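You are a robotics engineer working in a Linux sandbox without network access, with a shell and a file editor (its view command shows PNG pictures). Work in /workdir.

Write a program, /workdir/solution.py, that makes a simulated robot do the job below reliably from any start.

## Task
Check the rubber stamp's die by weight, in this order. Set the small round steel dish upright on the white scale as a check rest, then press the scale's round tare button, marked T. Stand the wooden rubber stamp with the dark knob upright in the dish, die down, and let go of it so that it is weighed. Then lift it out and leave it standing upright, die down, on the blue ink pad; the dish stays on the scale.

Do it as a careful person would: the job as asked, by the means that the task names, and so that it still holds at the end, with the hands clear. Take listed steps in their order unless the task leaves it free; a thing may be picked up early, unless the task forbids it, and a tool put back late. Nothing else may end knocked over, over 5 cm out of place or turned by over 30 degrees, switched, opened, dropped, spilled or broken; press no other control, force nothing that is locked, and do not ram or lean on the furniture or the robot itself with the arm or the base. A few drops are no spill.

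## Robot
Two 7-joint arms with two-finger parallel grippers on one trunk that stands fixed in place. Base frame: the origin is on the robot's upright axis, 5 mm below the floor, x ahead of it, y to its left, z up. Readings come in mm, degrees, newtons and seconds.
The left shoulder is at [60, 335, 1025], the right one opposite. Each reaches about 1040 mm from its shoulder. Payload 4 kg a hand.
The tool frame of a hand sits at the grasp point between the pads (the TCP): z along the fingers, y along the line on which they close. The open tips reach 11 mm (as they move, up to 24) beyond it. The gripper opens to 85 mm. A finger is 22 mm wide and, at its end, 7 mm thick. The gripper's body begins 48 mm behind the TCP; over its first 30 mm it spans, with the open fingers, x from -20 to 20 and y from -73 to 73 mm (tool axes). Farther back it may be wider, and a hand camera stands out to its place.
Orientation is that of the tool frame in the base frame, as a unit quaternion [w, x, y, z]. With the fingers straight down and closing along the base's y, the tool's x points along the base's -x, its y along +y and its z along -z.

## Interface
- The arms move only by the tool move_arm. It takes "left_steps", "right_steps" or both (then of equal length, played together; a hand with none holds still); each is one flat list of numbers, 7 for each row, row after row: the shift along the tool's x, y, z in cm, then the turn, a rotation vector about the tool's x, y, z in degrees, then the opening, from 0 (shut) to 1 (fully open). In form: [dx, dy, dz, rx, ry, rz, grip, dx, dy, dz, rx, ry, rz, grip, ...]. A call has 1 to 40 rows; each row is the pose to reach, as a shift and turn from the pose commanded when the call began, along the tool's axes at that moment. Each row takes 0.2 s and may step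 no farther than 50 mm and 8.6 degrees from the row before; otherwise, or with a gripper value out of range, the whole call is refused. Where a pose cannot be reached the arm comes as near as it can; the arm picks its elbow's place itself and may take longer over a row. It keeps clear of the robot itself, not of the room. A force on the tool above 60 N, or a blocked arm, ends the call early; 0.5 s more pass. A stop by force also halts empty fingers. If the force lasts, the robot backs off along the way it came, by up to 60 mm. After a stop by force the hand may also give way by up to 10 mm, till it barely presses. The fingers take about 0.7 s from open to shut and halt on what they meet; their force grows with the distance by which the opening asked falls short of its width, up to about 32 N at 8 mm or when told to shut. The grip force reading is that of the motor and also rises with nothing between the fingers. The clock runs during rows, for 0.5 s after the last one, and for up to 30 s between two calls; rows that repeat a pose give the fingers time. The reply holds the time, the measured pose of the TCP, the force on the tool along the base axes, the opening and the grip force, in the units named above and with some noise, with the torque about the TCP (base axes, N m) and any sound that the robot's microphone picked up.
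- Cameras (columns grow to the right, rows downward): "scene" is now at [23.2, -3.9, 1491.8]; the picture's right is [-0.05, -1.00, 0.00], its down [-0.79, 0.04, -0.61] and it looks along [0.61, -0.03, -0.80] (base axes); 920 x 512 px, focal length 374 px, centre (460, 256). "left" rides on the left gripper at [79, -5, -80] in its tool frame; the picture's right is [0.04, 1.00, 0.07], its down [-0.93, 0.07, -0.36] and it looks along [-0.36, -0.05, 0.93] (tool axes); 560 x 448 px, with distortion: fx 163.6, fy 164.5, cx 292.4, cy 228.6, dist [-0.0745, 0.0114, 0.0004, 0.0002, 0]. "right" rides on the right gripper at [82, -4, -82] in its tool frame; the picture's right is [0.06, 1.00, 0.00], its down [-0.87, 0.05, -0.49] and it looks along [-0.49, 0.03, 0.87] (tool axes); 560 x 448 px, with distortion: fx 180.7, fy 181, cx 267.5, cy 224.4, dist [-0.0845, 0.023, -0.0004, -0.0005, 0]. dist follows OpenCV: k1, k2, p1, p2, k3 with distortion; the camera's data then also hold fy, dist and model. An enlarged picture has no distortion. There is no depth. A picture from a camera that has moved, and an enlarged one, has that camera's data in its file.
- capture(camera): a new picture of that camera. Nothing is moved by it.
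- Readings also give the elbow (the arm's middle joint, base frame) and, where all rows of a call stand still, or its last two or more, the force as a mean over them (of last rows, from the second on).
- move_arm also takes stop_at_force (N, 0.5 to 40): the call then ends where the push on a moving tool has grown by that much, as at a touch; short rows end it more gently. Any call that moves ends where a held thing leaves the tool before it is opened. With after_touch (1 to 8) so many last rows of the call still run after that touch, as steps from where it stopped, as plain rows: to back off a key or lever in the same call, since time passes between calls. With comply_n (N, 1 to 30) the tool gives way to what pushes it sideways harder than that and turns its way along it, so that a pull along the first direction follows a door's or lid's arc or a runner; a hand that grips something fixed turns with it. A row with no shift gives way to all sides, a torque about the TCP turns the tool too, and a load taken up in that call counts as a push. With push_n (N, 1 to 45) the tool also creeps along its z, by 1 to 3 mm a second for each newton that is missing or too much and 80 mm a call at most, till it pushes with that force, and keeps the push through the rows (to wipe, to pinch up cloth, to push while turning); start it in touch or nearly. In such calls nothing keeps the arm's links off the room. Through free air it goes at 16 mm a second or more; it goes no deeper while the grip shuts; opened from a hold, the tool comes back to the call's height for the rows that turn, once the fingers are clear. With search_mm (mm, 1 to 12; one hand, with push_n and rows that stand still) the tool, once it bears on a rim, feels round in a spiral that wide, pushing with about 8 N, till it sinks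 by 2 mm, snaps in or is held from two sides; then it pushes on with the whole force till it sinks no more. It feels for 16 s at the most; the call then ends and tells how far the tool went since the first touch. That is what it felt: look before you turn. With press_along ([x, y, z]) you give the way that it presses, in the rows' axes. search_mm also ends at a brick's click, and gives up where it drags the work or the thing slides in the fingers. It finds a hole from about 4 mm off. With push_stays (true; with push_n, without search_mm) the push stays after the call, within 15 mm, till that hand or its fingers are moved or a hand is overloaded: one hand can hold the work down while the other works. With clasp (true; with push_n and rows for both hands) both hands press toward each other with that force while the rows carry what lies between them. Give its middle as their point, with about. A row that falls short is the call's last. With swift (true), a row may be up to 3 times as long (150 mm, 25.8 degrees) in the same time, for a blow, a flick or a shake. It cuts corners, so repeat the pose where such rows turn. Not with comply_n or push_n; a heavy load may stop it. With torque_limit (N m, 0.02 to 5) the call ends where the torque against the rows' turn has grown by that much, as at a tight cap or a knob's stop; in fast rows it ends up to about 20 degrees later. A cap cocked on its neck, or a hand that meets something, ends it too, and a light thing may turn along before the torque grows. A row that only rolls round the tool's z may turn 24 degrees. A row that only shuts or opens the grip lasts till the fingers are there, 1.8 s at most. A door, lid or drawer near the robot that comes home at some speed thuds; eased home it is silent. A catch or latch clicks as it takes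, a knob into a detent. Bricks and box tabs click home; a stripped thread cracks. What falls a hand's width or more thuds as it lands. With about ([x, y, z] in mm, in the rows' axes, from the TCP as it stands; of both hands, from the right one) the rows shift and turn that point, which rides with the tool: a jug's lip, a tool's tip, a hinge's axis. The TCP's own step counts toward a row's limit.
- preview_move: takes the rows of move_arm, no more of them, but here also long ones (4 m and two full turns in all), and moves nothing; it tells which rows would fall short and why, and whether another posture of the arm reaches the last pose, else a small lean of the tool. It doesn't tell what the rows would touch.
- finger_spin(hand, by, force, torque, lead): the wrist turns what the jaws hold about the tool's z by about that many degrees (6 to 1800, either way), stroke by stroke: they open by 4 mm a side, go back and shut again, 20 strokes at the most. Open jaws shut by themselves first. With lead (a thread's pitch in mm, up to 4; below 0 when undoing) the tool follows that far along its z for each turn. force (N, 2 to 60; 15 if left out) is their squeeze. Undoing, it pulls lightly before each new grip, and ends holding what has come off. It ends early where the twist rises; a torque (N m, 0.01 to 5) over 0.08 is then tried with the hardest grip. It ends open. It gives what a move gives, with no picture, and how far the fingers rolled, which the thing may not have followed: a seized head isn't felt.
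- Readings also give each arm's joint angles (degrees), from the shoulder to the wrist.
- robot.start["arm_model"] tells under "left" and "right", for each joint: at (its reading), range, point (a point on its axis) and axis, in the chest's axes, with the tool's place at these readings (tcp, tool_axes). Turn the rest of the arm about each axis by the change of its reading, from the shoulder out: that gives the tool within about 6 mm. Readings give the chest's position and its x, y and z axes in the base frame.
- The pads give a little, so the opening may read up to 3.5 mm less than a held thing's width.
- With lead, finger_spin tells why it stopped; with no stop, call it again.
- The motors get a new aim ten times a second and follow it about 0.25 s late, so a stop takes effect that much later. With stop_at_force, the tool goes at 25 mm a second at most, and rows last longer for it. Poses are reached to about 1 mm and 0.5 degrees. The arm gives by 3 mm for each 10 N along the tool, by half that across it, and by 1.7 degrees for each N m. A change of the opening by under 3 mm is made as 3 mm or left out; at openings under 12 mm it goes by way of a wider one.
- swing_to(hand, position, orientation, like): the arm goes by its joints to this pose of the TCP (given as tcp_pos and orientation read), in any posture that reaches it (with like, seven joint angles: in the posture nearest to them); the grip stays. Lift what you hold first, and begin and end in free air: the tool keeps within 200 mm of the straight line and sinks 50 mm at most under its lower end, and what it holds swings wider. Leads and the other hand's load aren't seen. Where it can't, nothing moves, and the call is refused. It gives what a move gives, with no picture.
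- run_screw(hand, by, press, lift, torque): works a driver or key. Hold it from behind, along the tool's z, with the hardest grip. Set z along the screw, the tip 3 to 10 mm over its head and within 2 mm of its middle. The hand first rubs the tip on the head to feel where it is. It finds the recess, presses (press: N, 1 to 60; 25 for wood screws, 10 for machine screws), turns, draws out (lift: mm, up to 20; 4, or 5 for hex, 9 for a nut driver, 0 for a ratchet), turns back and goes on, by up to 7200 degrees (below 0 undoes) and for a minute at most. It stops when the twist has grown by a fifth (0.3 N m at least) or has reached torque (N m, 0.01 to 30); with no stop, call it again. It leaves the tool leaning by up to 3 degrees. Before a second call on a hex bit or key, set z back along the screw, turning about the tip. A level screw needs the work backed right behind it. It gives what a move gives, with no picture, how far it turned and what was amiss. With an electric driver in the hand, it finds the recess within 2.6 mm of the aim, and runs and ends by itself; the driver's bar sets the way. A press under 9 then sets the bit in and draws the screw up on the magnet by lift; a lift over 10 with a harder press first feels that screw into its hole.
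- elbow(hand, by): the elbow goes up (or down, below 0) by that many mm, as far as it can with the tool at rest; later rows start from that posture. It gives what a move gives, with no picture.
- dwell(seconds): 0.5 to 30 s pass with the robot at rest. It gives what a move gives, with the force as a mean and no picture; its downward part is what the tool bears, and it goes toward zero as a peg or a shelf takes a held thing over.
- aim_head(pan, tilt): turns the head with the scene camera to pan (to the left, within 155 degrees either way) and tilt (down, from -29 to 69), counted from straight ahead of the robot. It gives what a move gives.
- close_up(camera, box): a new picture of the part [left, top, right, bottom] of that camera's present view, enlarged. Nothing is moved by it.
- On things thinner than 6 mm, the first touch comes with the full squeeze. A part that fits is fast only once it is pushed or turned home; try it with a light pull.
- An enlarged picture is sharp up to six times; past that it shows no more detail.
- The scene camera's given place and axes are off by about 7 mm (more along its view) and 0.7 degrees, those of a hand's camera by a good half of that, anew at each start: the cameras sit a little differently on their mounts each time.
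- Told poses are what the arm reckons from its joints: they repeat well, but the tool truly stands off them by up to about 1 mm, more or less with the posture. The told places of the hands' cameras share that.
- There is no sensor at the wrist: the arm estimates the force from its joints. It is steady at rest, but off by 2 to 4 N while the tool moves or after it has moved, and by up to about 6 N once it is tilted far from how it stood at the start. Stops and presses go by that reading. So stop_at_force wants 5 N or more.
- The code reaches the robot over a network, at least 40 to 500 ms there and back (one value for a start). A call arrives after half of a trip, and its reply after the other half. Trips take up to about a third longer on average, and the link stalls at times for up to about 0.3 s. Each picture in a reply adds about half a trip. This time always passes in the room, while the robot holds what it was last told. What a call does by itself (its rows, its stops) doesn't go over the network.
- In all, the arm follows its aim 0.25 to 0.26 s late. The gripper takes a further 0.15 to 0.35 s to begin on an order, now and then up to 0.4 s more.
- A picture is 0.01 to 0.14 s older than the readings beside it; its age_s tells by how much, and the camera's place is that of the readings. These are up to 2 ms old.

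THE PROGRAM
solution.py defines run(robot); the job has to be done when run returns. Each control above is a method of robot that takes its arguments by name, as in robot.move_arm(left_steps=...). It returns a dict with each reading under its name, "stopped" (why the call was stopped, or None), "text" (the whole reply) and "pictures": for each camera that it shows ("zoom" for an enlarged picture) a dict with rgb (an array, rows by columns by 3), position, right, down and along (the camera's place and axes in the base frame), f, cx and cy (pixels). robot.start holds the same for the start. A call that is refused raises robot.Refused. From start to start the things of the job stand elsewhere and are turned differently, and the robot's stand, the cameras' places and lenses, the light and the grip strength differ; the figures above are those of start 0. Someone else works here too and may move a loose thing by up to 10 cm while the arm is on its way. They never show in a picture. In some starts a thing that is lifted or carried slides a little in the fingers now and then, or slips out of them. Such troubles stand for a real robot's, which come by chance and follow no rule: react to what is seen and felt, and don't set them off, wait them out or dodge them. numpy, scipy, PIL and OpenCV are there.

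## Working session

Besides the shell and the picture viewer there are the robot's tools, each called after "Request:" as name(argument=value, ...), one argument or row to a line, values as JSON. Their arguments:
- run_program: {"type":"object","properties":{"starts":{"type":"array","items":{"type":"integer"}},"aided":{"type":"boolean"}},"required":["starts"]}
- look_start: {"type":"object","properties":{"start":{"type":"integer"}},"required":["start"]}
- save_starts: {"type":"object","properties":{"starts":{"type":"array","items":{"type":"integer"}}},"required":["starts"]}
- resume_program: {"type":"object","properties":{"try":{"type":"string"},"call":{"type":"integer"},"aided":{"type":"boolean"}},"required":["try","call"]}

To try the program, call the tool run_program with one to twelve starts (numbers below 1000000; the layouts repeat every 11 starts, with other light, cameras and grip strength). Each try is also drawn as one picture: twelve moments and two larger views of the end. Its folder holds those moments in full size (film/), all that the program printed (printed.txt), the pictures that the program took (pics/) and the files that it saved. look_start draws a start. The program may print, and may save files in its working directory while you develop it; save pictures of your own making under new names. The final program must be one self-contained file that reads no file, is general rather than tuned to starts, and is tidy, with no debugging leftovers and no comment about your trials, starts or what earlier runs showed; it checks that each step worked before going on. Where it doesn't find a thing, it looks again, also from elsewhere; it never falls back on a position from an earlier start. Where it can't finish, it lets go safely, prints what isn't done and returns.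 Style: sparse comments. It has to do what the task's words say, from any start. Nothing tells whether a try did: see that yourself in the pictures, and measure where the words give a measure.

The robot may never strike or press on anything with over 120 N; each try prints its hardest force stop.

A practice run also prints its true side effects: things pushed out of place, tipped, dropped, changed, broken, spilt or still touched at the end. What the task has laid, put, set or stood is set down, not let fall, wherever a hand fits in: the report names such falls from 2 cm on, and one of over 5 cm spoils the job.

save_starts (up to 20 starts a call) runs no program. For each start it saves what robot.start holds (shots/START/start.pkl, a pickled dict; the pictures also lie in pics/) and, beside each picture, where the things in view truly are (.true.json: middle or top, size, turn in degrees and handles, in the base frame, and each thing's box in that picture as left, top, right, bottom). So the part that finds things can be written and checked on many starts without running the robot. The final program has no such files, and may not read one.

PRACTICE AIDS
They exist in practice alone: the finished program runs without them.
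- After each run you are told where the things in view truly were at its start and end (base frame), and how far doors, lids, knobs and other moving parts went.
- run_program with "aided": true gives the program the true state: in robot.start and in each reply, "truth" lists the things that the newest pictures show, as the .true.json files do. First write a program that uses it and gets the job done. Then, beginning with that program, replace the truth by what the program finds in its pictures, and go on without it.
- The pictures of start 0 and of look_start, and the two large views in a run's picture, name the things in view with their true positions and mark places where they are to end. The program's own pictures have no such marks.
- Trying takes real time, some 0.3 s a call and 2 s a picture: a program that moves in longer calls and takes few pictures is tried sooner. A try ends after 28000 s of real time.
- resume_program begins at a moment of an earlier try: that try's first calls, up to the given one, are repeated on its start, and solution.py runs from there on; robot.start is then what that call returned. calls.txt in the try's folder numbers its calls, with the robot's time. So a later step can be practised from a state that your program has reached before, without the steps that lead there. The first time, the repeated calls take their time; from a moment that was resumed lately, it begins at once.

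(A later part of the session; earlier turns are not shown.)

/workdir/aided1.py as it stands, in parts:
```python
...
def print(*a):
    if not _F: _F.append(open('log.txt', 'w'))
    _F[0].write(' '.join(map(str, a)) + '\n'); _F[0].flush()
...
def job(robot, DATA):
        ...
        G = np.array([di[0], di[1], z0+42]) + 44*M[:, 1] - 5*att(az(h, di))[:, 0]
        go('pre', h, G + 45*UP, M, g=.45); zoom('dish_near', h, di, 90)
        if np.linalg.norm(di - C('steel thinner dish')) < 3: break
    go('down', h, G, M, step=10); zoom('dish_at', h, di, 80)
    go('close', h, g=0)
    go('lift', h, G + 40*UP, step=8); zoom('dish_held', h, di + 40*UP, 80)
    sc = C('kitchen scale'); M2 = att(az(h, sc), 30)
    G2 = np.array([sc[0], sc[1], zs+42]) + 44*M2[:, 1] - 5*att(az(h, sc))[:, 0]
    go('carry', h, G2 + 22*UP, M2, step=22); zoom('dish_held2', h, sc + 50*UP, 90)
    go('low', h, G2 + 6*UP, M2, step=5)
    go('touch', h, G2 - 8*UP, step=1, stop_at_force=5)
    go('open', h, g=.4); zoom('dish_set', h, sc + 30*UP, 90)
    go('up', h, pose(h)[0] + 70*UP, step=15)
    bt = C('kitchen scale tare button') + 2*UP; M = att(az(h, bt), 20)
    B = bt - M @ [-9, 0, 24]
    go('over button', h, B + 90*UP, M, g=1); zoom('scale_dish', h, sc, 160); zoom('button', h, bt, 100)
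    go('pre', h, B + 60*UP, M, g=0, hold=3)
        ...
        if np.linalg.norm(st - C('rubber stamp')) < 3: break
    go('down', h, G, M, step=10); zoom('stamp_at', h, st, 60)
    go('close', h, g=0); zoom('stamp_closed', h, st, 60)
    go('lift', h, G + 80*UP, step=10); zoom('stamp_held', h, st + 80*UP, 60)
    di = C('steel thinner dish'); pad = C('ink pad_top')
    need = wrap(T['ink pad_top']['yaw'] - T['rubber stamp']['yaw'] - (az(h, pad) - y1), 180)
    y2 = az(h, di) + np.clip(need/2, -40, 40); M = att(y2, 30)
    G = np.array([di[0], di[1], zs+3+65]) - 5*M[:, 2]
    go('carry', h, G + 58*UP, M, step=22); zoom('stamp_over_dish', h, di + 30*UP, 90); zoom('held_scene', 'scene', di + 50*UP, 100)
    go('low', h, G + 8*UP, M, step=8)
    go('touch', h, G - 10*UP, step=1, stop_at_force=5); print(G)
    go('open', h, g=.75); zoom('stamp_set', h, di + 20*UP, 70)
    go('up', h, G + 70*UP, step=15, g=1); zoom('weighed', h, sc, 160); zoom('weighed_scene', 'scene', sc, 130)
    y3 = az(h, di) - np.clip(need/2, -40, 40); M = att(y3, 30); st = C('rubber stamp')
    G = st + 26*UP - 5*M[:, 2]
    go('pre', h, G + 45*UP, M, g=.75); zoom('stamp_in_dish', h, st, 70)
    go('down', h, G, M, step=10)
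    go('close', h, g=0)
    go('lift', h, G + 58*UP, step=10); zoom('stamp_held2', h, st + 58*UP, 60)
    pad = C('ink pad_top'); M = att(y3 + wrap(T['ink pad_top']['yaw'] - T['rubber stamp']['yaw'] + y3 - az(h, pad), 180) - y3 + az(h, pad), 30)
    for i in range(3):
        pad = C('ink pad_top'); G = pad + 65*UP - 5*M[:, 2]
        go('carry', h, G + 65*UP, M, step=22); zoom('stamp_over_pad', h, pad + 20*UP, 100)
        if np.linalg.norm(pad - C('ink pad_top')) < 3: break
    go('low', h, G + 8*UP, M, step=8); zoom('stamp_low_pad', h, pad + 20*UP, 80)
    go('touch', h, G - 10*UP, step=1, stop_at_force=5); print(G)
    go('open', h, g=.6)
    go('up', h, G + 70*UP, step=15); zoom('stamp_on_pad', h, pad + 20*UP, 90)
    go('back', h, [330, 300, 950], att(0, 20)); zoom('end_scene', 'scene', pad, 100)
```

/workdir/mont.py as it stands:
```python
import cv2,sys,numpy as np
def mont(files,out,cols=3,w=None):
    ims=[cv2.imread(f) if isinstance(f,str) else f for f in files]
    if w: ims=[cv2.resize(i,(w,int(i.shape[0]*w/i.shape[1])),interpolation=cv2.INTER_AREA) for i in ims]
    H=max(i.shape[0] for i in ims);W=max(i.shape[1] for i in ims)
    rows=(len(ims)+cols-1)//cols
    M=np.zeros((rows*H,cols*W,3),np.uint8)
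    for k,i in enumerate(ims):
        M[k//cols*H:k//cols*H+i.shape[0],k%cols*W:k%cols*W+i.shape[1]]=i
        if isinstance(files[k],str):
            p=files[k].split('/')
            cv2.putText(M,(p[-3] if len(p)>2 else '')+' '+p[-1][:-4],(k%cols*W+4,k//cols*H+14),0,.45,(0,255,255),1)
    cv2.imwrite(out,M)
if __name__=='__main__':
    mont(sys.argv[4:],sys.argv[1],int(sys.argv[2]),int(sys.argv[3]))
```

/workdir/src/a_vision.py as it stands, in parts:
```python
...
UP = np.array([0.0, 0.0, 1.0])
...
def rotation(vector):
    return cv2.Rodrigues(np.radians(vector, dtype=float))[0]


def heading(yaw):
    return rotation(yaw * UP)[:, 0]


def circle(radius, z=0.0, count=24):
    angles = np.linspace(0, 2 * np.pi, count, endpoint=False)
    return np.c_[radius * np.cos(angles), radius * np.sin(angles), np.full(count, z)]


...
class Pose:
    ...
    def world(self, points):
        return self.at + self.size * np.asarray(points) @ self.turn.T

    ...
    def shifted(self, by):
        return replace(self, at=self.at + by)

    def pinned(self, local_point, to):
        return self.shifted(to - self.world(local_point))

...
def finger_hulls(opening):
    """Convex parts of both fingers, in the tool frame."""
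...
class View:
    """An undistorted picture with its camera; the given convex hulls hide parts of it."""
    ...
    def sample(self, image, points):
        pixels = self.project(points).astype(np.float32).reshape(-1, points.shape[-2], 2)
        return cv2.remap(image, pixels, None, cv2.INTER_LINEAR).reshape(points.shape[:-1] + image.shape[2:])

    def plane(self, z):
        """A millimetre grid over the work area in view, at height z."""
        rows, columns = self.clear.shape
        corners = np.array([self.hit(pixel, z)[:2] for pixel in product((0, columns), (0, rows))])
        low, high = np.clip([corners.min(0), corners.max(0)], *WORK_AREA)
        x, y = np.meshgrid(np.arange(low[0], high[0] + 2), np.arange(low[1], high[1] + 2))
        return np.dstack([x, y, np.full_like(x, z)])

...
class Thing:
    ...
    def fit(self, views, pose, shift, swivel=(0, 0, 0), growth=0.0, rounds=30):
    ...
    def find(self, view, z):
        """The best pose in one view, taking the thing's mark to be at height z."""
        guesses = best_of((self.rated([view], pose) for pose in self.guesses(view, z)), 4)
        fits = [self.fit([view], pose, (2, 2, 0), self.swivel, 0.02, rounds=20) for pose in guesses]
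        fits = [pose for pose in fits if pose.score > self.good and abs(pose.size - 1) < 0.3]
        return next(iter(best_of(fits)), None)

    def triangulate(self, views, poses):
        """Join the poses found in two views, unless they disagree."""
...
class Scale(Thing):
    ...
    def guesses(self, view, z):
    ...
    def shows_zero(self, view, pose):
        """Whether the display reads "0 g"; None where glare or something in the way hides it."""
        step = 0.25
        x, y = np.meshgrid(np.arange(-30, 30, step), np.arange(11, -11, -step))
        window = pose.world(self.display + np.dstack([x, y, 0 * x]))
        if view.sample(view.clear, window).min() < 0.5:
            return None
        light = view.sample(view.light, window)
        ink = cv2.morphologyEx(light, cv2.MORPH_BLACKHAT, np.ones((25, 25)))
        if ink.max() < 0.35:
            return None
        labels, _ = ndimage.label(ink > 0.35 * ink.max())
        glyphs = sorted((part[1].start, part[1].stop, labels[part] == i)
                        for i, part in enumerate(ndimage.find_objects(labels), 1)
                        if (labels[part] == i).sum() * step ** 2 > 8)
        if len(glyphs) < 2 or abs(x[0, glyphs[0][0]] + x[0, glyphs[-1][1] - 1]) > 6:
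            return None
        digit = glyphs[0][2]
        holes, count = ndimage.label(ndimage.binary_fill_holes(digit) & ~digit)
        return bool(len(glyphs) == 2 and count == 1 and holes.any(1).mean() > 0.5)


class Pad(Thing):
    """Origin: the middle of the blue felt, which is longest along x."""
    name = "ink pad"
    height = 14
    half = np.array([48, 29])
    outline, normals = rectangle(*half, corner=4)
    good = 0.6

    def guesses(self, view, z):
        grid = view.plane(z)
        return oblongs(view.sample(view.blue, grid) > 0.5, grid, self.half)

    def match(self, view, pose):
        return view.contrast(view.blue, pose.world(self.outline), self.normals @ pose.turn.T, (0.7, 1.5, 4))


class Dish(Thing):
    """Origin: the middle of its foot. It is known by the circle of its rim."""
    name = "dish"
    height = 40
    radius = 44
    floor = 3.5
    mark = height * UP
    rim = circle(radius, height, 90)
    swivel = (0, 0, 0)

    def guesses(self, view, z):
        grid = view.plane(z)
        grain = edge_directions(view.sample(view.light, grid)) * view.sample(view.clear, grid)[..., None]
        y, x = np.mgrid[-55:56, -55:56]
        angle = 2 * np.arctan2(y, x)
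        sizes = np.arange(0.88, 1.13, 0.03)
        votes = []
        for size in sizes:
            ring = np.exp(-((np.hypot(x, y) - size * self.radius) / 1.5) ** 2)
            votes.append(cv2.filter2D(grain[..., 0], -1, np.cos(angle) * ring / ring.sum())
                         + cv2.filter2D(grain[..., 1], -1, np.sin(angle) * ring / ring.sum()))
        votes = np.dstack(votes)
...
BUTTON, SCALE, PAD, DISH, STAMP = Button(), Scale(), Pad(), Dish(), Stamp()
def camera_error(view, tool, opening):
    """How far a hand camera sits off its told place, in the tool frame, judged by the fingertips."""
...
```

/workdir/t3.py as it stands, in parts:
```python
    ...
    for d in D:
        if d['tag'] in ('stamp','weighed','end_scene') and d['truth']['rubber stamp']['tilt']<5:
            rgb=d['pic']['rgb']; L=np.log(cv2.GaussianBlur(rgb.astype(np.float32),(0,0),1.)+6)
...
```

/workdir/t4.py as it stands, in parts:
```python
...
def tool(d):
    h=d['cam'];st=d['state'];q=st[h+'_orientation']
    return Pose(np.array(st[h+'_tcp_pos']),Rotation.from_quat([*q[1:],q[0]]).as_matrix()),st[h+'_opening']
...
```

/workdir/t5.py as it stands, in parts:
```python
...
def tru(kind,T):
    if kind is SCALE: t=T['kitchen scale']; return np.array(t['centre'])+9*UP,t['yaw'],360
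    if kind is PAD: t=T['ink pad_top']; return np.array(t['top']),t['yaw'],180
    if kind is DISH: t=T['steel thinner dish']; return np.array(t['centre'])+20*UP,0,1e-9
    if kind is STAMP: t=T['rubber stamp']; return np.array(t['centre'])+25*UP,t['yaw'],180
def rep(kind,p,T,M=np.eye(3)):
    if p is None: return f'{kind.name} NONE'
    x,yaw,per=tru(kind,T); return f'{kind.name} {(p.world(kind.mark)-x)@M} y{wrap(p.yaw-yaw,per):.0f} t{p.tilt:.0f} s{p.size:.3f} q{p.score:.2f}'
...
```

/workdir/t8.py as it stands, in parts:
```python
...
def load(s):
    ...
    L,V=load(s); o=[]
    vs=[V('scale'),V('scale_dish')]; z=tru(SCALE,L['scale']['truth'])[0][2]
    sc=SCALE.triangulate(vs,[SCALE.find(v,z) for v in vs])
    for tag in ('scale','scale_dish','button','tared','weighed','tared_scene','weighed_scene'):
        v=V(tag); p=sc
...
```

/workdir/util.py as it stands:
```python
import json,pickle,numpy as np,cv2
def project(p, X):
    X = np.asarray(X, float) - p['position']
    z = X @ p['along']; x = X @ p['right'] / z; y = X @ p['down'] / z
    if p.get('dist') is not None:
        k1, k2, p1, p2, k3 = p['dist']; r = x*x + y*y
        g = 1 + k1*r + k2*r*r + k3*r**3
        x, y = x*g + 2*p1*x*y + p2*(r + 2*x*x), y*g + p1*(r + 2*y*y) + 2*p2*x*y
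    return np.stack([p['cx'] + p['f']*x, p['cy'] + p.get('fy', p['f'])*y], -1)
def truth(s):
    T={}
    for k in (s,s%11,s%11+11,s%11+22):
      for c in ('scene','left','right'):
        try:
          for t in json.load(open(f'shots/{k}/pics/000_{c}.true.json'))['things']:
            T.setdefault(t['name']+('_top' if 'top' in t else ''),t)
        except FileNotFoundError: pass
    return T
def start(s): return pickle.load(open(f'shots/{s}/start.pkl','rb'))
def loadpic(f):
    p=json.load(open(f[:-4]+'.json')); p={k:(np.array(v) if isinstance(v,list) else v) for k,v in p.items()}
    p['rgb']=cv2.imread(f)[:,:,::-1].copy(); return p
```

View /workdir/v/a.png

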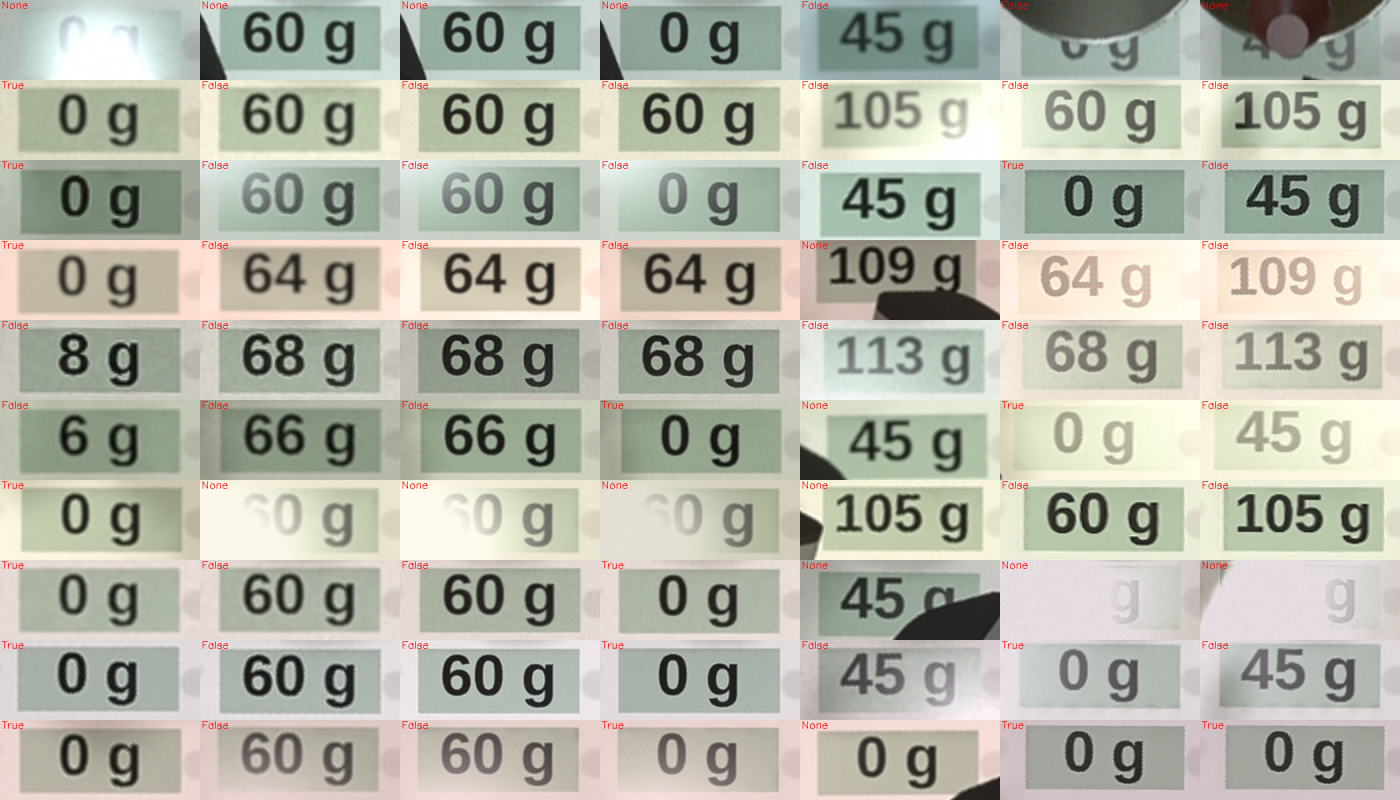

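```bash
cd /workdir && python - <<'EOF'
import re
p='src/a_vision.py'; s=open(p).read()
s=s.replace("labels, _ = ndimage.label(ink > 0.35 * ink.max())","labels, _ = ndimage.label(ink > np.maximum(0.45 * ndimage.maximum_filter(ink, 15), 0.2 * ink.max()))")
s=s.replace("    swivel = (0, 0, 0)\n\n    def guesses(self, view, z):\n        grid = view.plane(z)\n        grain","    swivel = (0, 0, 0)\n    good = 0.6\n\n    def guesses(self, view, z):\n        grid = view.plane(z)\n        grain")
open(p,'w').write(s)
EOF
cat > t9.py <<'EOF'
from t8 import *
def tp(kind,T):
    x,yaw,_=tru(kind,T); return Pose(x,rotation(yaw*UP)).pinned(kind.mark,x)
for s in map(int,sys.argv[1:]):
    L,V=load(s); o=[]
    err={h:camera_error(View(L[t]['pic']),*tool(L[t]))[1] for h,t in (('right','dish'),('left','weighed'))}
    def VH(tag,hulls):
        d=L[tag];T,w=tool(d); return View(d['pic'],T.turn@err[d['cam']],[T.world(h) for h in finger_hulls(w)]+hulls)
    for tag,kind in (('weighed',DISH),('weighed',STAMP),('weighed',SCALE),('stamp_on_pad',STAMP),('stamp_on_pad',PAD),('stamp',PAD),('tared_scene',DISH),('weighed_scene',STAMP),('end_scene',STAMP)):
        T=L[tag]['truth']; o.append(tag+':'+rep(kind,kind.find(V(tag),tru(kind,T)[0][2]),T))
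    print(s,' | '.join(o)); o=[]
    for tag,kind,base in (('dish_held2',DISH,SCALE),('stamp_over_dish',STAMP,DISH),('stamp_over_pad',STAMP,PAD),('stamp_low_pad',STAMP,PAD)):
        T=L[tag]['truth']; h=tp(kind,T)
        f=kind.fit([V(tag)],h,(1,1,1),(2,2,2))
        hulls=[h.world(np.r_[circle(47),circle(47,40)])] if kind is DISH else [h.world(STAMP.block),h.world(STAMP.handle[2])]
        v=VH(tag,hulls); b=base.fit([v],tp(base,T),(2,2,0),base.swivel)
        w=max(base.fit([v],tp(base,T).shifted(40*heading(a)),(2,2,0),base.swivel).score for a in (0,90,180,270))
        o.append(f"{tag}: {rep(kind,f,T)} foot{f.at-h.at} ; {rep(base,b,T)} off{w:.2f}")
    print('   ',' | '.join(o))
EOF
(python t9.py 1 2 3 4 5 > /tmp/a.txt &  python t9.py 6 7 8 9 > /tmp/b.txt; wait); cat /tmp/a.txt /tmp/b.txt; python t8.py
```

```text
1 weighed:dish [ 0.6 -1.3  0. ] y0 t0 s0.994 q0.97 | weighed:stamp [ 0.4 -0.7  0. ] y-0 t1 s0.971 q0.78 | weighed:scale [-0.4 -2.2  0. ] y0 t0 s0.996 q0.91 | stamp_on_pad:stamp [ 0.2 -0.4  0. ] y0 t1 s0.986 q0.92 | stamp_on_pad:ink pad [-1.4 -3.9  0. ] y0 t0 s1.122 q0.85 | stamp:ink pad NONE | tared_scene:dish [-1.5  2.4  0. ] y0 t0 s0.996 q0.92 | weighed_scene:stamp [-0.3  1.7  0. ] y-1 t1 s0.959 q0.62 | end_scene:stamp [-0.7 -2.3  0. ] y-1 t1 s0.967 q0.86
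    dish_held2: dish [ 1.6  1.3 -1.2] y0 t3 s1.000 q0.93 foot[-0.5  1.6 -1.2] ; scale [ 0.6 -0.3  0. ] y-0 t0 s1.000 q0.93 off0.50 | stamp_over_dish: stamp [0.7 0.2 0.7] y1 t0 s1.000 q0.86 foot[0.7 0.4 0.7] ; dish [ 0.7 -0.3  0. ] y0 t0 s1.000 q0.94 off0.21 | stamp_over_pad: stamp [ 1.5 -0.6  3.7] y0 t3 s1.000 q0.82 foot[-2.  -1.8  3.8] ; ink pad [ 4.8 -0.6  0. ] y-0 t0 s1.000 q0.90 off0.02 | stamp_low_pad: stamp [1.5 0.4 3.5] y2 t2 s1.000 q0.86 foot[-0.3 -1.8  3.6] ; ink pad [ 4.7 -0.1  0. ] y0 t0 s1.000 q0.78 off0.02
2 weighed:dish [3.  0.7 0. ] y0 t0 s1.000 q0.95 | weighed:stamp [1.7 0.7 0. ] y-1 t1 s0.978 q0.79 | weighed:scale [ 2.2 -0.3  0. ] y-180 t0 s1.006 q0.74 | stamp_on_pad:stamp [0.2 1.9 0. ] y0 t1 s0.986 q0.84 | stamp_on_pad:ink pad [1.4 0.4 0. ] y1 t0 s1.098 q0.85 | stamp:ink pad NONE | tared_scene:dish [  1.7 -12.6   0. ] y0 t0 s1.021 q0.63 | weighed_scene:stamp [  3.  -13.5   0. ] y-2 t1 s0.978 q0.60 | end_scene:stamp [24.7 -5.3  0. ] y-1 t1 s0.983 q0.79
    dish_held2: dish [ 2.   0.8 -1.1] y0 t2 s1.000 q0.92 foot[ 1.2  1.7 -1.1] ; scale [0.4 0.7 0. ] y-1 t0 s1.000 q0.74 off0.60 | stamp_over_dish: stamp [1.9 0.7 2. ] y1 t1 s1.000 q0.87 foot[1.4 0.6 2. ] ; dish [3.2 0.5 0. ] y0 t0 s1.000 q0.92 off0.18 | stamp_over_pad: stamp [1.  1.6 3.3] y0 t2 s1.000 q0.82 foot[-1.1  0.7  3.3] ; ink pad [5.8 4.7 0. ] y0 t0 s1.000 q0.80 off0.80 | stamp_low_pad: stamp [0.6 2.  2.2] y1 t1 s1.000 q0.85 foot[1.6 1.  2.3] ; ink pad [4.5 4.7 0. ] y1 t0 s1.000 q0.75 off0.72
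3 weighed:dish [0.6 0.4 0. ] y0 t0 s1.004 q0.96 | weighed:stamp [-0.3  0.8  0. ] y0 t1 s0.960 q0.78 | weighed:scale [0.2 0.1 0. ] y-0 t0 s0.996 q0.92 | stamp_on_pad:stamp [-0.4  0.1  0. ] y1 t1 s0.974 q0.86 | stamp_on_pad:ink pad [-0.2 -2.2  0. ] y-0 t0 s1.094 q0.78 | stamp:ink pad [-2.  -0.5  0. ] y0 t0 s1.071 q0.77 | tared_scene:dish [-7.4  0.7  0. ] y0 t0 s0.993 q0.92 | weighed_scene:stamp [-6.2  0.2  0. ] y-1 t3 s0.947 q0.61 | end_scene:stamp [-0.1 -7.1  0. ] y-1 t2 s0.959 q0.81
    dish_held2: dish [0.  1.3 3.1] y0 t3 s1.000 q0.93 foot[2.  0.7 3.1] ; scale [-0.3  2.4  0. ] y-1 t0 s1.000 q0.90 off0.47 | stamp_over_dish: stamp [-0.6  1.5 -3.6] y0 t2 s1.000 q0.87 foot[ 0.7  0.4 -3.6] ; dish [0.9 0.5 0. ] y0 t0 s1.000 q0.93 off0.93 | stamp_over_pad: stamp [-0.8 -0.3 -3.5] y0 t1 s1.000 q0.83 foot[ 0.3 -0.2 -3.5] ; ink pad [4.5 1.1 0. ] y0 t0 s1.000 q0.84 off0.84 | stamp_low_pad: stamp [-2.2  0.1 -5.5] y1 t2 s1.000 q0.86 foot[-0.   0.8 -5.5] ; ink pad [5.  1.1 0. ] y1 t0 s1.000 q0.72 off0.71
4 weighed:dish [ 1.1 -0.6  0. ] y0 t0 s1.002 q0.95 | weighed:stamp [ 0.1 -0.5  0. ] y0 t1 s0.968 q0.79 | weighed:scale [ 0.8 -2.8  0. ] y0 t0 s0.994 q0.93 | stamp_on_pad:stamp [-0.1 -0.3  0. ] y0 t1 s0.985 q0.88 | stamp_on_pad:ink pad [ 0.9 -1.6  0. ] y0 t0 s1.062 q0.88 | stamp:ink pad [ 0.6 -1.4  0. ] y1 t0 s1.080 q0.88 | tared_scene:dish [-9.6  3.2  0. ] y0 t0 s0.988 q0.89 | weighed_scene:stamp NONE | end_scene:stamp [-7.1 -2.8  0. ] y-1 t0 s0.949 q0.82
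    dish_held2: dish [-2.   0.2  2.6] y0 t9 s1.000 q0.88 foot[3.8 1.2 3. ] ; scale [0.4 1.5 0. ] y-0 t0 s1.000 q0.94 off0.48 | stamp_over_dish: stamp [-0.4 -0.3  0.7] y-1 t0 s1.000 q0.85 foot[-0.7 -0.4  0.7] ; dish [ 0.9 -0.6  0. ] y0 t0 s1.000 q0.95 off0.18 | stamp_over_pad: stamp [-0.6  0.4 -1.3] y-1 t1 s1.000 q0.87 foot[ 0.  -0.1 -1.3] ; ink pad [ 5.1 -2.1  0. ] y1 t0 s1.000 q0.81 off0.48 | stamp_low_pad: stamp [-0.3  0.3 -1. ] y-0 t1 s1.000 q0.89 foot[ 0.7 -0.6 -1. ] ; ink pad [ 4.3 -1.4  0. ] y0 t0 s1.000 q0.69 off0.32
5 weighed:dish [ 1.6 -0.1  0. ] y0 t0 s1.003 q0.95 | weighed:stamp [-0.1  0.4  0. ] y0 t1 s0.981 q0.84 | weighed:scale [2.  0.7 0. ] y180 t0 s0.997 q0.72 | stamp_on_pad:stamp [0.9 0.1 0. ] y1 t1 s0.982 q0.89 | stamp_on_pad:ink pad [-0.4  3.3  0. ] y0 t0 s1.113 q0.78 | stamp:ink pad [0.3 1.9 0. ] y1 t0 s1.092 q0.89 | tared_scene:dish [-10.1   0.4   0. ] y0 t0 s0.996 q0.74 | weighed_scene:stamp [-10.    0.4   0. ] y-0 t3 s0.974 q0.63 | end_scene:stamp [-8.  -4.7  0. ] y1 t1 s0.958 q0.81
    dish_held2: dish [-1.5 -0.1  2.6] y0 t6 s1.000 q0.89 foot[ 2.8 -1.2  2.9] ; scale [0.1 0.3 0. ] y-0 t0 s1.000 q0.74 off0.33 | stamp_over_dish: stamp [ 0.5 -0.5  2.7] y2 t1 s1.000 q0.89 foot[-0.1 -1.8  2.8] ; dish [2.  0.2 0. ] y0 t0 s1.000 q0.91 off0.20 | stamp_over_pad: stamp [ 1.6 -0.3  3.4] y-1 t2 s1.000 q0.85 foot[-0.3 -0.3  3.4] ; ink pad [5.9 0.4 0. ] y1 t0 s1.000 q0.85 off0.02 | stamp_low_pad: stamp [1.3 0.  4.6] y-2 t2 s1.000 q0.87 foot[0.2 1.8 4.6] ; ink pad [5.1 0.3 0. ] y0 t0 s1.000 q0.75 off0.02
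6 weighed:dish [0.4 0.7 0. ] y0 t0 s0.996 q0.96 | weighed:stamp [-0.1  0.1  0. ] y-1 t0 s0.977 q0.84 | weighed:scale [-0.3  1.2  0. ] y0 t0 s0.995 q0.89 | stamp_on_pad:stamp [-0.1  0.9  0. ] y1 t0 s0.977 q0.89 | stamp_on_pad:ink pad [-1.   0.6  0. ] y-0 t0 s1.060 q0.77 | stamp:ink pad [-0.4 -0.4  0. ] y-0 t0 s1.081 q0.80 | tared_scene:dish [-6.5 22.   0. ] y0 t0 s1.012 q0.67 | weighed_scene:stamp NONE | end_scene:stamp [-4.2 22.4  0. ] y1 t2 s0.967 q0.82
    dish_held2: dish [0.9 2.3 0.4] y0 t5 s1.000 q0.92 foot[ 0.1 -1.4  0.6] ; scale [ 1.5 -1.5  0. ] y-0 t0 s1.000 q0.86 off0.32 | stamp_over_dish: stamp [-0.2 -0.  -0.8] y-1 t1 s1.000 q0.84 foot[-0.4  1.  -0.8] ; dish [0.7 0.7 0. ] y0 t0 s1.000 q0.95 off0.38 | stamp_over_pad: stamp [ 0.2 -0.2  1. ] y2 t1 s1.000 q0.85 foot[-0.5 -1.1  1. ] ; ink pad [3.6 1.2 0. ] y0 t0 s1.000 q0.84 off0.82 | stamp_low_pad: stamp [ 0.7 -0.3  1.1] y2 t0 s1.000 q0.88 foot[ 0.2 -0.5  1.1] ; ink pad [3.5 0.4 0. ] y0 t0 s1.000 q0.74 off0.35
7 weighed:dish [0.3 0.5 0. ] y0 t0 s0.992 q0.97 | weighed:stamp [-0.3  0.2  0. ] y-1 t0 s0.981 q0.85 | weighed:scale [0.5 0.2 0. ] y-0 t0 s0.992 q0.92 | stamp_on_pad:stamp [-0.4 -0.1  0. ] y-0 t0 s0.976 q0.85 | stamp_on_pad:ink pad [-1.4  1.9  0. ] y1 t0 s1.094 q0.79 | stamp:ink pad [-2.4  3.2  0. ] y-0 t0 s1.131 q0.86 | tared_scene:dish [3.4 2.3 0. ] y0 t0 s0.993 q0.91 | weighed_scene:stamp [4.4 1.9 0. ] y1 t2 s0.952 q0.75 | end_scene:stamp [-3.6 -6.9  0. ] y-0 t2 s0.958 q0.80
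    dish_held2: dish [0.1 0.5 1.3] y-0 t2 s1.000 q0.92 foot[ 0.8 -0.3  1.3] ; scale [-0.4 -0.9  0. ] y0 t0 s1.000 q0.91 off0.47 | stamp_over_dish: stamp [ 0.8 -0.2  1.9] y0 t1 s1.000 q0.89 foot[-0.5 -0.7  1.9] ; dish [0.6 0.6 0. ] y0 t0 s1.000 q0.95 off0.32 | stamp_over_pad: stamp [0.7 0.3 5.9] y2 t2 s1.000 q0.87 foot[-1.3  0.8  5.9] ; ink pad [3.7 0.3 0. ] y1 t0 s1.000 q0.91 off0.23 | stamp_low_pad: stamp [-0.6 -0.1  2.5] y-3 t2 s1.000 q0.88 foot[1.1 1.8 2.5] ; ink pad [ 2.9 -0.1  0. ] y1 t0 s1.000 q0.77 off0.03
8 weighed:dish [-0.1 -0.6  0. ] y0 t0 s1.003 q0.96 | weighed:stamp [-0.1  0.   0. ] y-1 t1 s0.977 q0.81 | weighed:scale [ 0.4 -0.1  0. ] y-0 t0 s0.993 q0.89 | stamp_on_pad:stamp [ 0.3 -0.7  0. ] y0 t0 s0.981 q0.87 | stamp_on_pad:ink pad [ 0.7 -1.5  0. ] y-0 t0 s1.088 q0.89 | stamp:ink pad NONE | tared_scene:dish [-3.6  5.1  0. ] y0 t0 s1.001 q0.63 | weighed_scene:stamp [-3.5  4.7  0. ] y0 t1 s0.967 q0.71 | end_scene:stamp [-0.4  5.6  0. ] y-2 t0 s0.994 q0.78
    dish_held2: dish [ 1.1 -0.2 -0.6] y-0 t2 s1.000 q0.91 foot[ 1.   1.2 -0.6] ; scale [ 1.1 -0.5  0. ] y0 t0 s1.000 q0.70 off0.53 | stamp_over_dish: stamp [ 0.5 -0.2  1.7] y-1 t1 s1.000 q0.81 foot[-0.4  0.8  1.7] ; dish [ 0.3 -0.7  0. ] y0 t0 s1.000 q0.95 off0.25 | stamp_over_pad: stamp [ 1.2 -0.2  3. ] y-1 t3 s1.000 q0.84 foot[-1.4 -2.   3.1] ; ink pad [4.3 1.6 0. ] y0 t0 s1.000 q0.87 off0.85 | stamp_low_pad: stamp [1.3 0.5 4.3] y1 t2 s1.000 q0.87 foot[-0.  -1.6  4.4] ; ink pad [3.8 1.5 0. ] y-0 t0 s1.000 q0.78 off0.66
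9 weighed:dish [0.8 0.4 0. ] y0 t0 s1.003 q0.97 | weighed:stamp [ 0.  -0.5  0. ] y1 t0 s0.994 q0.79 | weighed:scale [ 0.8 -0.3  0. ] y-0 t0 s0.999 q0.91 | stamp_on_pad:stamp [ 0.3 -0.1  0. ] y-0 t0 s0.992 q0.84 | stamp_on_pad:ink pad [ 0.1 -0.3  0. ] y0 t0 s1.071 q0.84 | stamp:ink pad NONE | tared_scene:dish [-13.6   4.8   0. ] y0 t0 s0.969 q0.66 | weighed_scene:stamp [-14.7   3.3   0. ] y0 t0 s0.952 q0.61 | end_scene:stamp [-11.3  -2.6   0. ] y0 t1 s0.949 q0.80
    dish_held2: dish [ 1.4  0.8 -1.2] y-0 t3 s1.000 q0.93 foot[-0.8  1.6 -1.2] ; scale [0.5 0.6 0. ] y-0 t0 s1.000 q0.74 off0.59 | stamp_over_dish: stamp [-0.1  0.5 -0.3] y0 t1 s1.000 q0.90 foot[ 0.6  0.2 -0.3] ; dish [ 1.6 -0.7  0. ] y0 t0 s1.000 q0.93 off0.34 | stamp_over_pad: stamp [-2.2  0.1 -4.5] y-0 t3 s1.000 q0.85 foot[ 1.2 -1.  -4.4] ; ink pad [ 3.7 -3.3  0. ] y1 t0 s1.000 q0.80 off0.80 | stamp_low_pad: stamp [-0.9  0.  -2.9] y-0 t2 s1.000 q0.87 foot[ 1.5  0.2 -2.9] ; ink pad [ 4.1 -1.3  0. ] y-0 t0 s1.000 q0.58 off0.58
1 ['None', 'None', 'None', 'None', 'False', 'False', 'False']
2 ['True', 'False', 'False', 'False', 'False', 'False', 'False']
3 ['True', 'False', 'False', 'True', 'False', 'True', 'False']
4 ['False', 'False', 'False', 'False', 'None', 'False', 'False']
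5 ['False', 'False', 'False', 'False', 'False', 'False', 'False']
6 ['False', 'False', 'False', 'True', 'None', 'True', 'False']
7 ['False', 'None', 'None', 'None', 'None', 'False', 'False']
8 ['False', 'False', 'False', 'True', 'None', 'None', 'None']
9 ['True', 'False', 'False', 'True', 'False', 'True', 'False']
10 ['True', 'False', 'False', 'True', 'None', 'True', 'True']
```

```bash
cd /workdir && sed -i 's/half = np.array(\[48, 29\])/half = np.array([52, 31.5])/' src/a_vision.py && cat > t10.py <<'EOF'
from t8 import *
W=[]
for s in range(1,11):
    L,V=load(s)
    vs=[V('scale'),V('scale_dish')]; z=tru(SCALE,L['scale']['truth'])[0][2]
    sc=SCALE.triangulate(vs,[SCALE.find(v,z) for v in vs])
    for tag in ('scale','scale_dish','button','tared','weighed','tared_scene','weighed_scene'):
        v=V(tag); p=SCALE.find(v,z) if 'scene' in tag else sc
        W.append((v,p))
pickle.dump(W,open('/tmp/disp.pkl','wb'))
EOF
python t10.py; cat > t11.py <<'EOF'
from t8 import *
ims=[]
for view,pose in pickle.load(open('/tmp/disp.pkl','rb')):
        step = 0.25
        x, y = np.meshgrid(np.arange(-30, 30, step), np.arange(11, -11, -step))
        window = pose.world(SCALE.display + np.dstack([x, y, 0 * x]))
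        light = view.sample(view.light, window)
        ink = cv2.morphologyEx(light, cv2.MORPH_BLACKHAT, np.ones((25, 25)))
        m=ink > np.maximum(0.45 * ndimage.maximum_filter(ink, 15), 0.2 * ink.max())
        im=np.uint8(np.dstack([ink/ink.max()*255,ink/ink.max()*255,m*255])); cv2.putText(im,f'{SCALE.shows_zero(view,pose)} {ink.max():.2f}',(2,12),0,.4,(0,255,255),1); ims.append(im)
mont(ims,'v/a.png',7,180)
EOF
python t11.py
```

```text
(no output)
```

View /workdir/v/a.png

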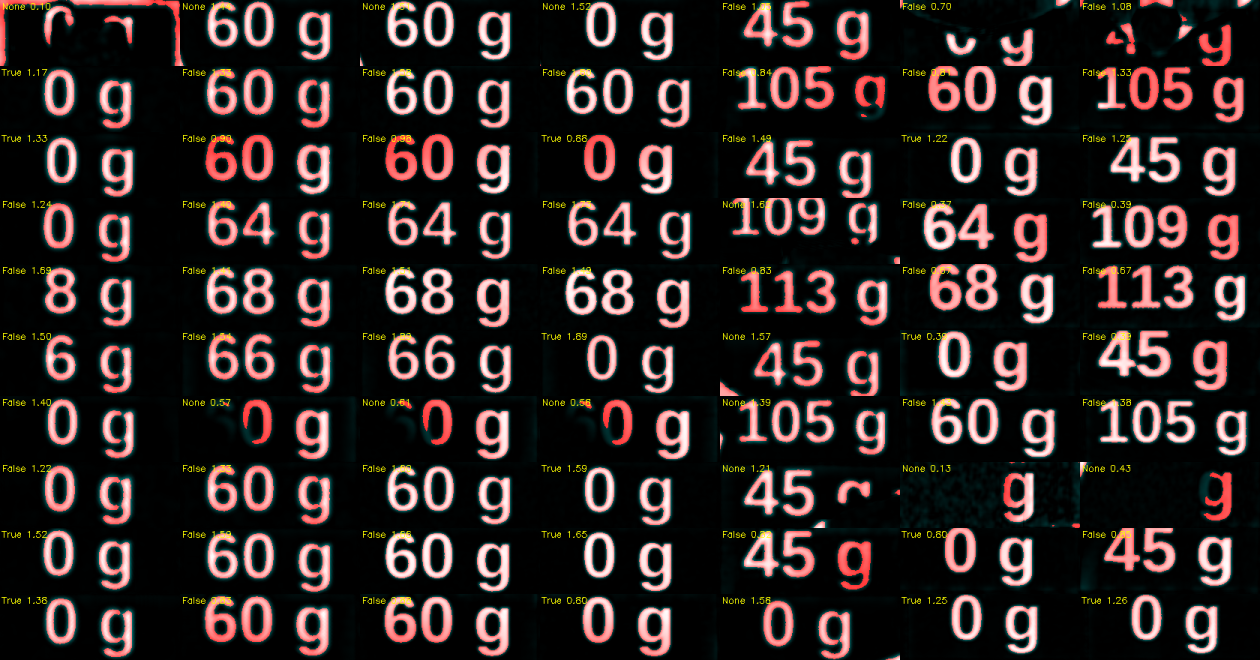

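```bash
cd /workdir && python - <<'EOF'
p='src/a_vision.py'; s=open(p).read()
a=s.index("        step = 0.25\n"); b=s.index("\n\nclass Pad")
s=s[:a]+'''        step = 0.25
        x, y = np.meshgrid(np.arange(-27, 27, step), np.arange(12, -11, -step))
        window = pose.world(self.display + np.dstack([x, y, 0 * x]))
        ink = 1 - np.exp(-cv2.morphologyEx(view.sample(view.light, window), cv2.MORPH_BLACKHAT, np.ones((25, 25))))
        if view.sample(view.clear, window).min() < 0.5 or ink.max() < 0.25:
            return None
        marks = ink > np.maximum(0.55 * ndimage.maximum_filter(ink, 15), 0.3 * ink.max())
        spans = [span for span, in ndimage.find_objects(ndimage.label(marks.sum(0) * step > 1.5)[0])]
        whole = all(marks[:, span].any(1).sum() * step > 12 for span in spans)
        if len(spans) < 2 or not whole or abs(x[0, spans[0].start] + x[0, spans[-1].stop - 1]) > 6:
            return None
        digit = marks[:, spans[0]]
        holes, count = ndimage.label(ndimage.binary_fill_holes(digit) & ~digit)
        return bool(len(spans) == 2 and count == 1 and holes.any(1).sum() * step > 8)
'''+s[b:]
open(p,'w').write(s)
EOF
python - <<'EOF'
import sys; sys.path.insert(0,'/workdir')
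from t8 import *
r=[str(SCALE.shows_zero(v,p))[0] for v,p in pickle.load(open('/tmp/disp.pkl','rb'))]
for i in range(0,70,7): print(' '.join(r[i:i+7]))
from util import start
s=start(3); print({k:type(v).__name__ for k,v in s.items()}); print(s['arm_model']['left'])
EOF
```

```text
N N N N F N N
T F F F N F N
T F F T F T F
T F F F N F F
F F F F F F F
F F F T N T F
T N N N N F F
T F F T N N N
T F F T F T F
T F F T N T T
{'stopped': 'NoneType', 'text': 'str', 'time': 'float', 'left_tcp_pos': 'list', 'left_orientation': 'list', 'left_wrist_force': 'list', 'left_wrist_torque': 'list', 'left_opening': 'float', 'left_gripper_force': 'float', 'left_joint angles': 'list', 'left_elbow': 'list', 'right_tcp_pos': 'list', 'right_orientation': 'list', 'right_wrist_force': 'list', 'right_wrist_torque': 'list', 'right_opening': 'float', 'right_gripper_force': 'float', 'right_joint angles': 'list', 'right_elbow': 'list', 'chest position': 'list', 'chest axes': 'list', 'head pan, tilt': 'list', 'pictures': 'dict', 'arm_model': 'dict'}
{'at': [-23.24, 24.69, -48.92, 89.2, 19.04, 74.82, 151.85], 'range': [[-175.0, 175.0], [-126.0, 126.0], [-175.0, 175.0], [2.0, 145.0], [-175.0, 175.0], [-117.0, 117.0], [-175.0, 175.0]], 'point': [[60.0, 330.0, -128.4], [57.9, 334.9, 0.0], [136.1, 375.5, 191.1], [214.5, 404.6, 384.3], [389.6, 304.2, 331.7], [479.7, 255.9, 304.0], [479.6, 255.8, 136.5]], 'axis': [[0.0, 0.0, -1.0], [-0.3946, 0.9189, 0.0], [0.3839, 0.1648, 0.9086], [0.37, 0.8741, -0.3149], [0.8513, -0.4547, -0.2619], [0.4711, 0.8821, 0.0], [-0.0001, 0.0, -1.0]], 'slides': [False, False, False, False, False, False, False], 'tcp': [479.6, 255.8, -5.5], 'tool_axes': [[-1.0, -0.0008, 0.0001], [-0.0008, 1.0, 0.0], [-0.0001, 0.0, -1.0]]}
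```

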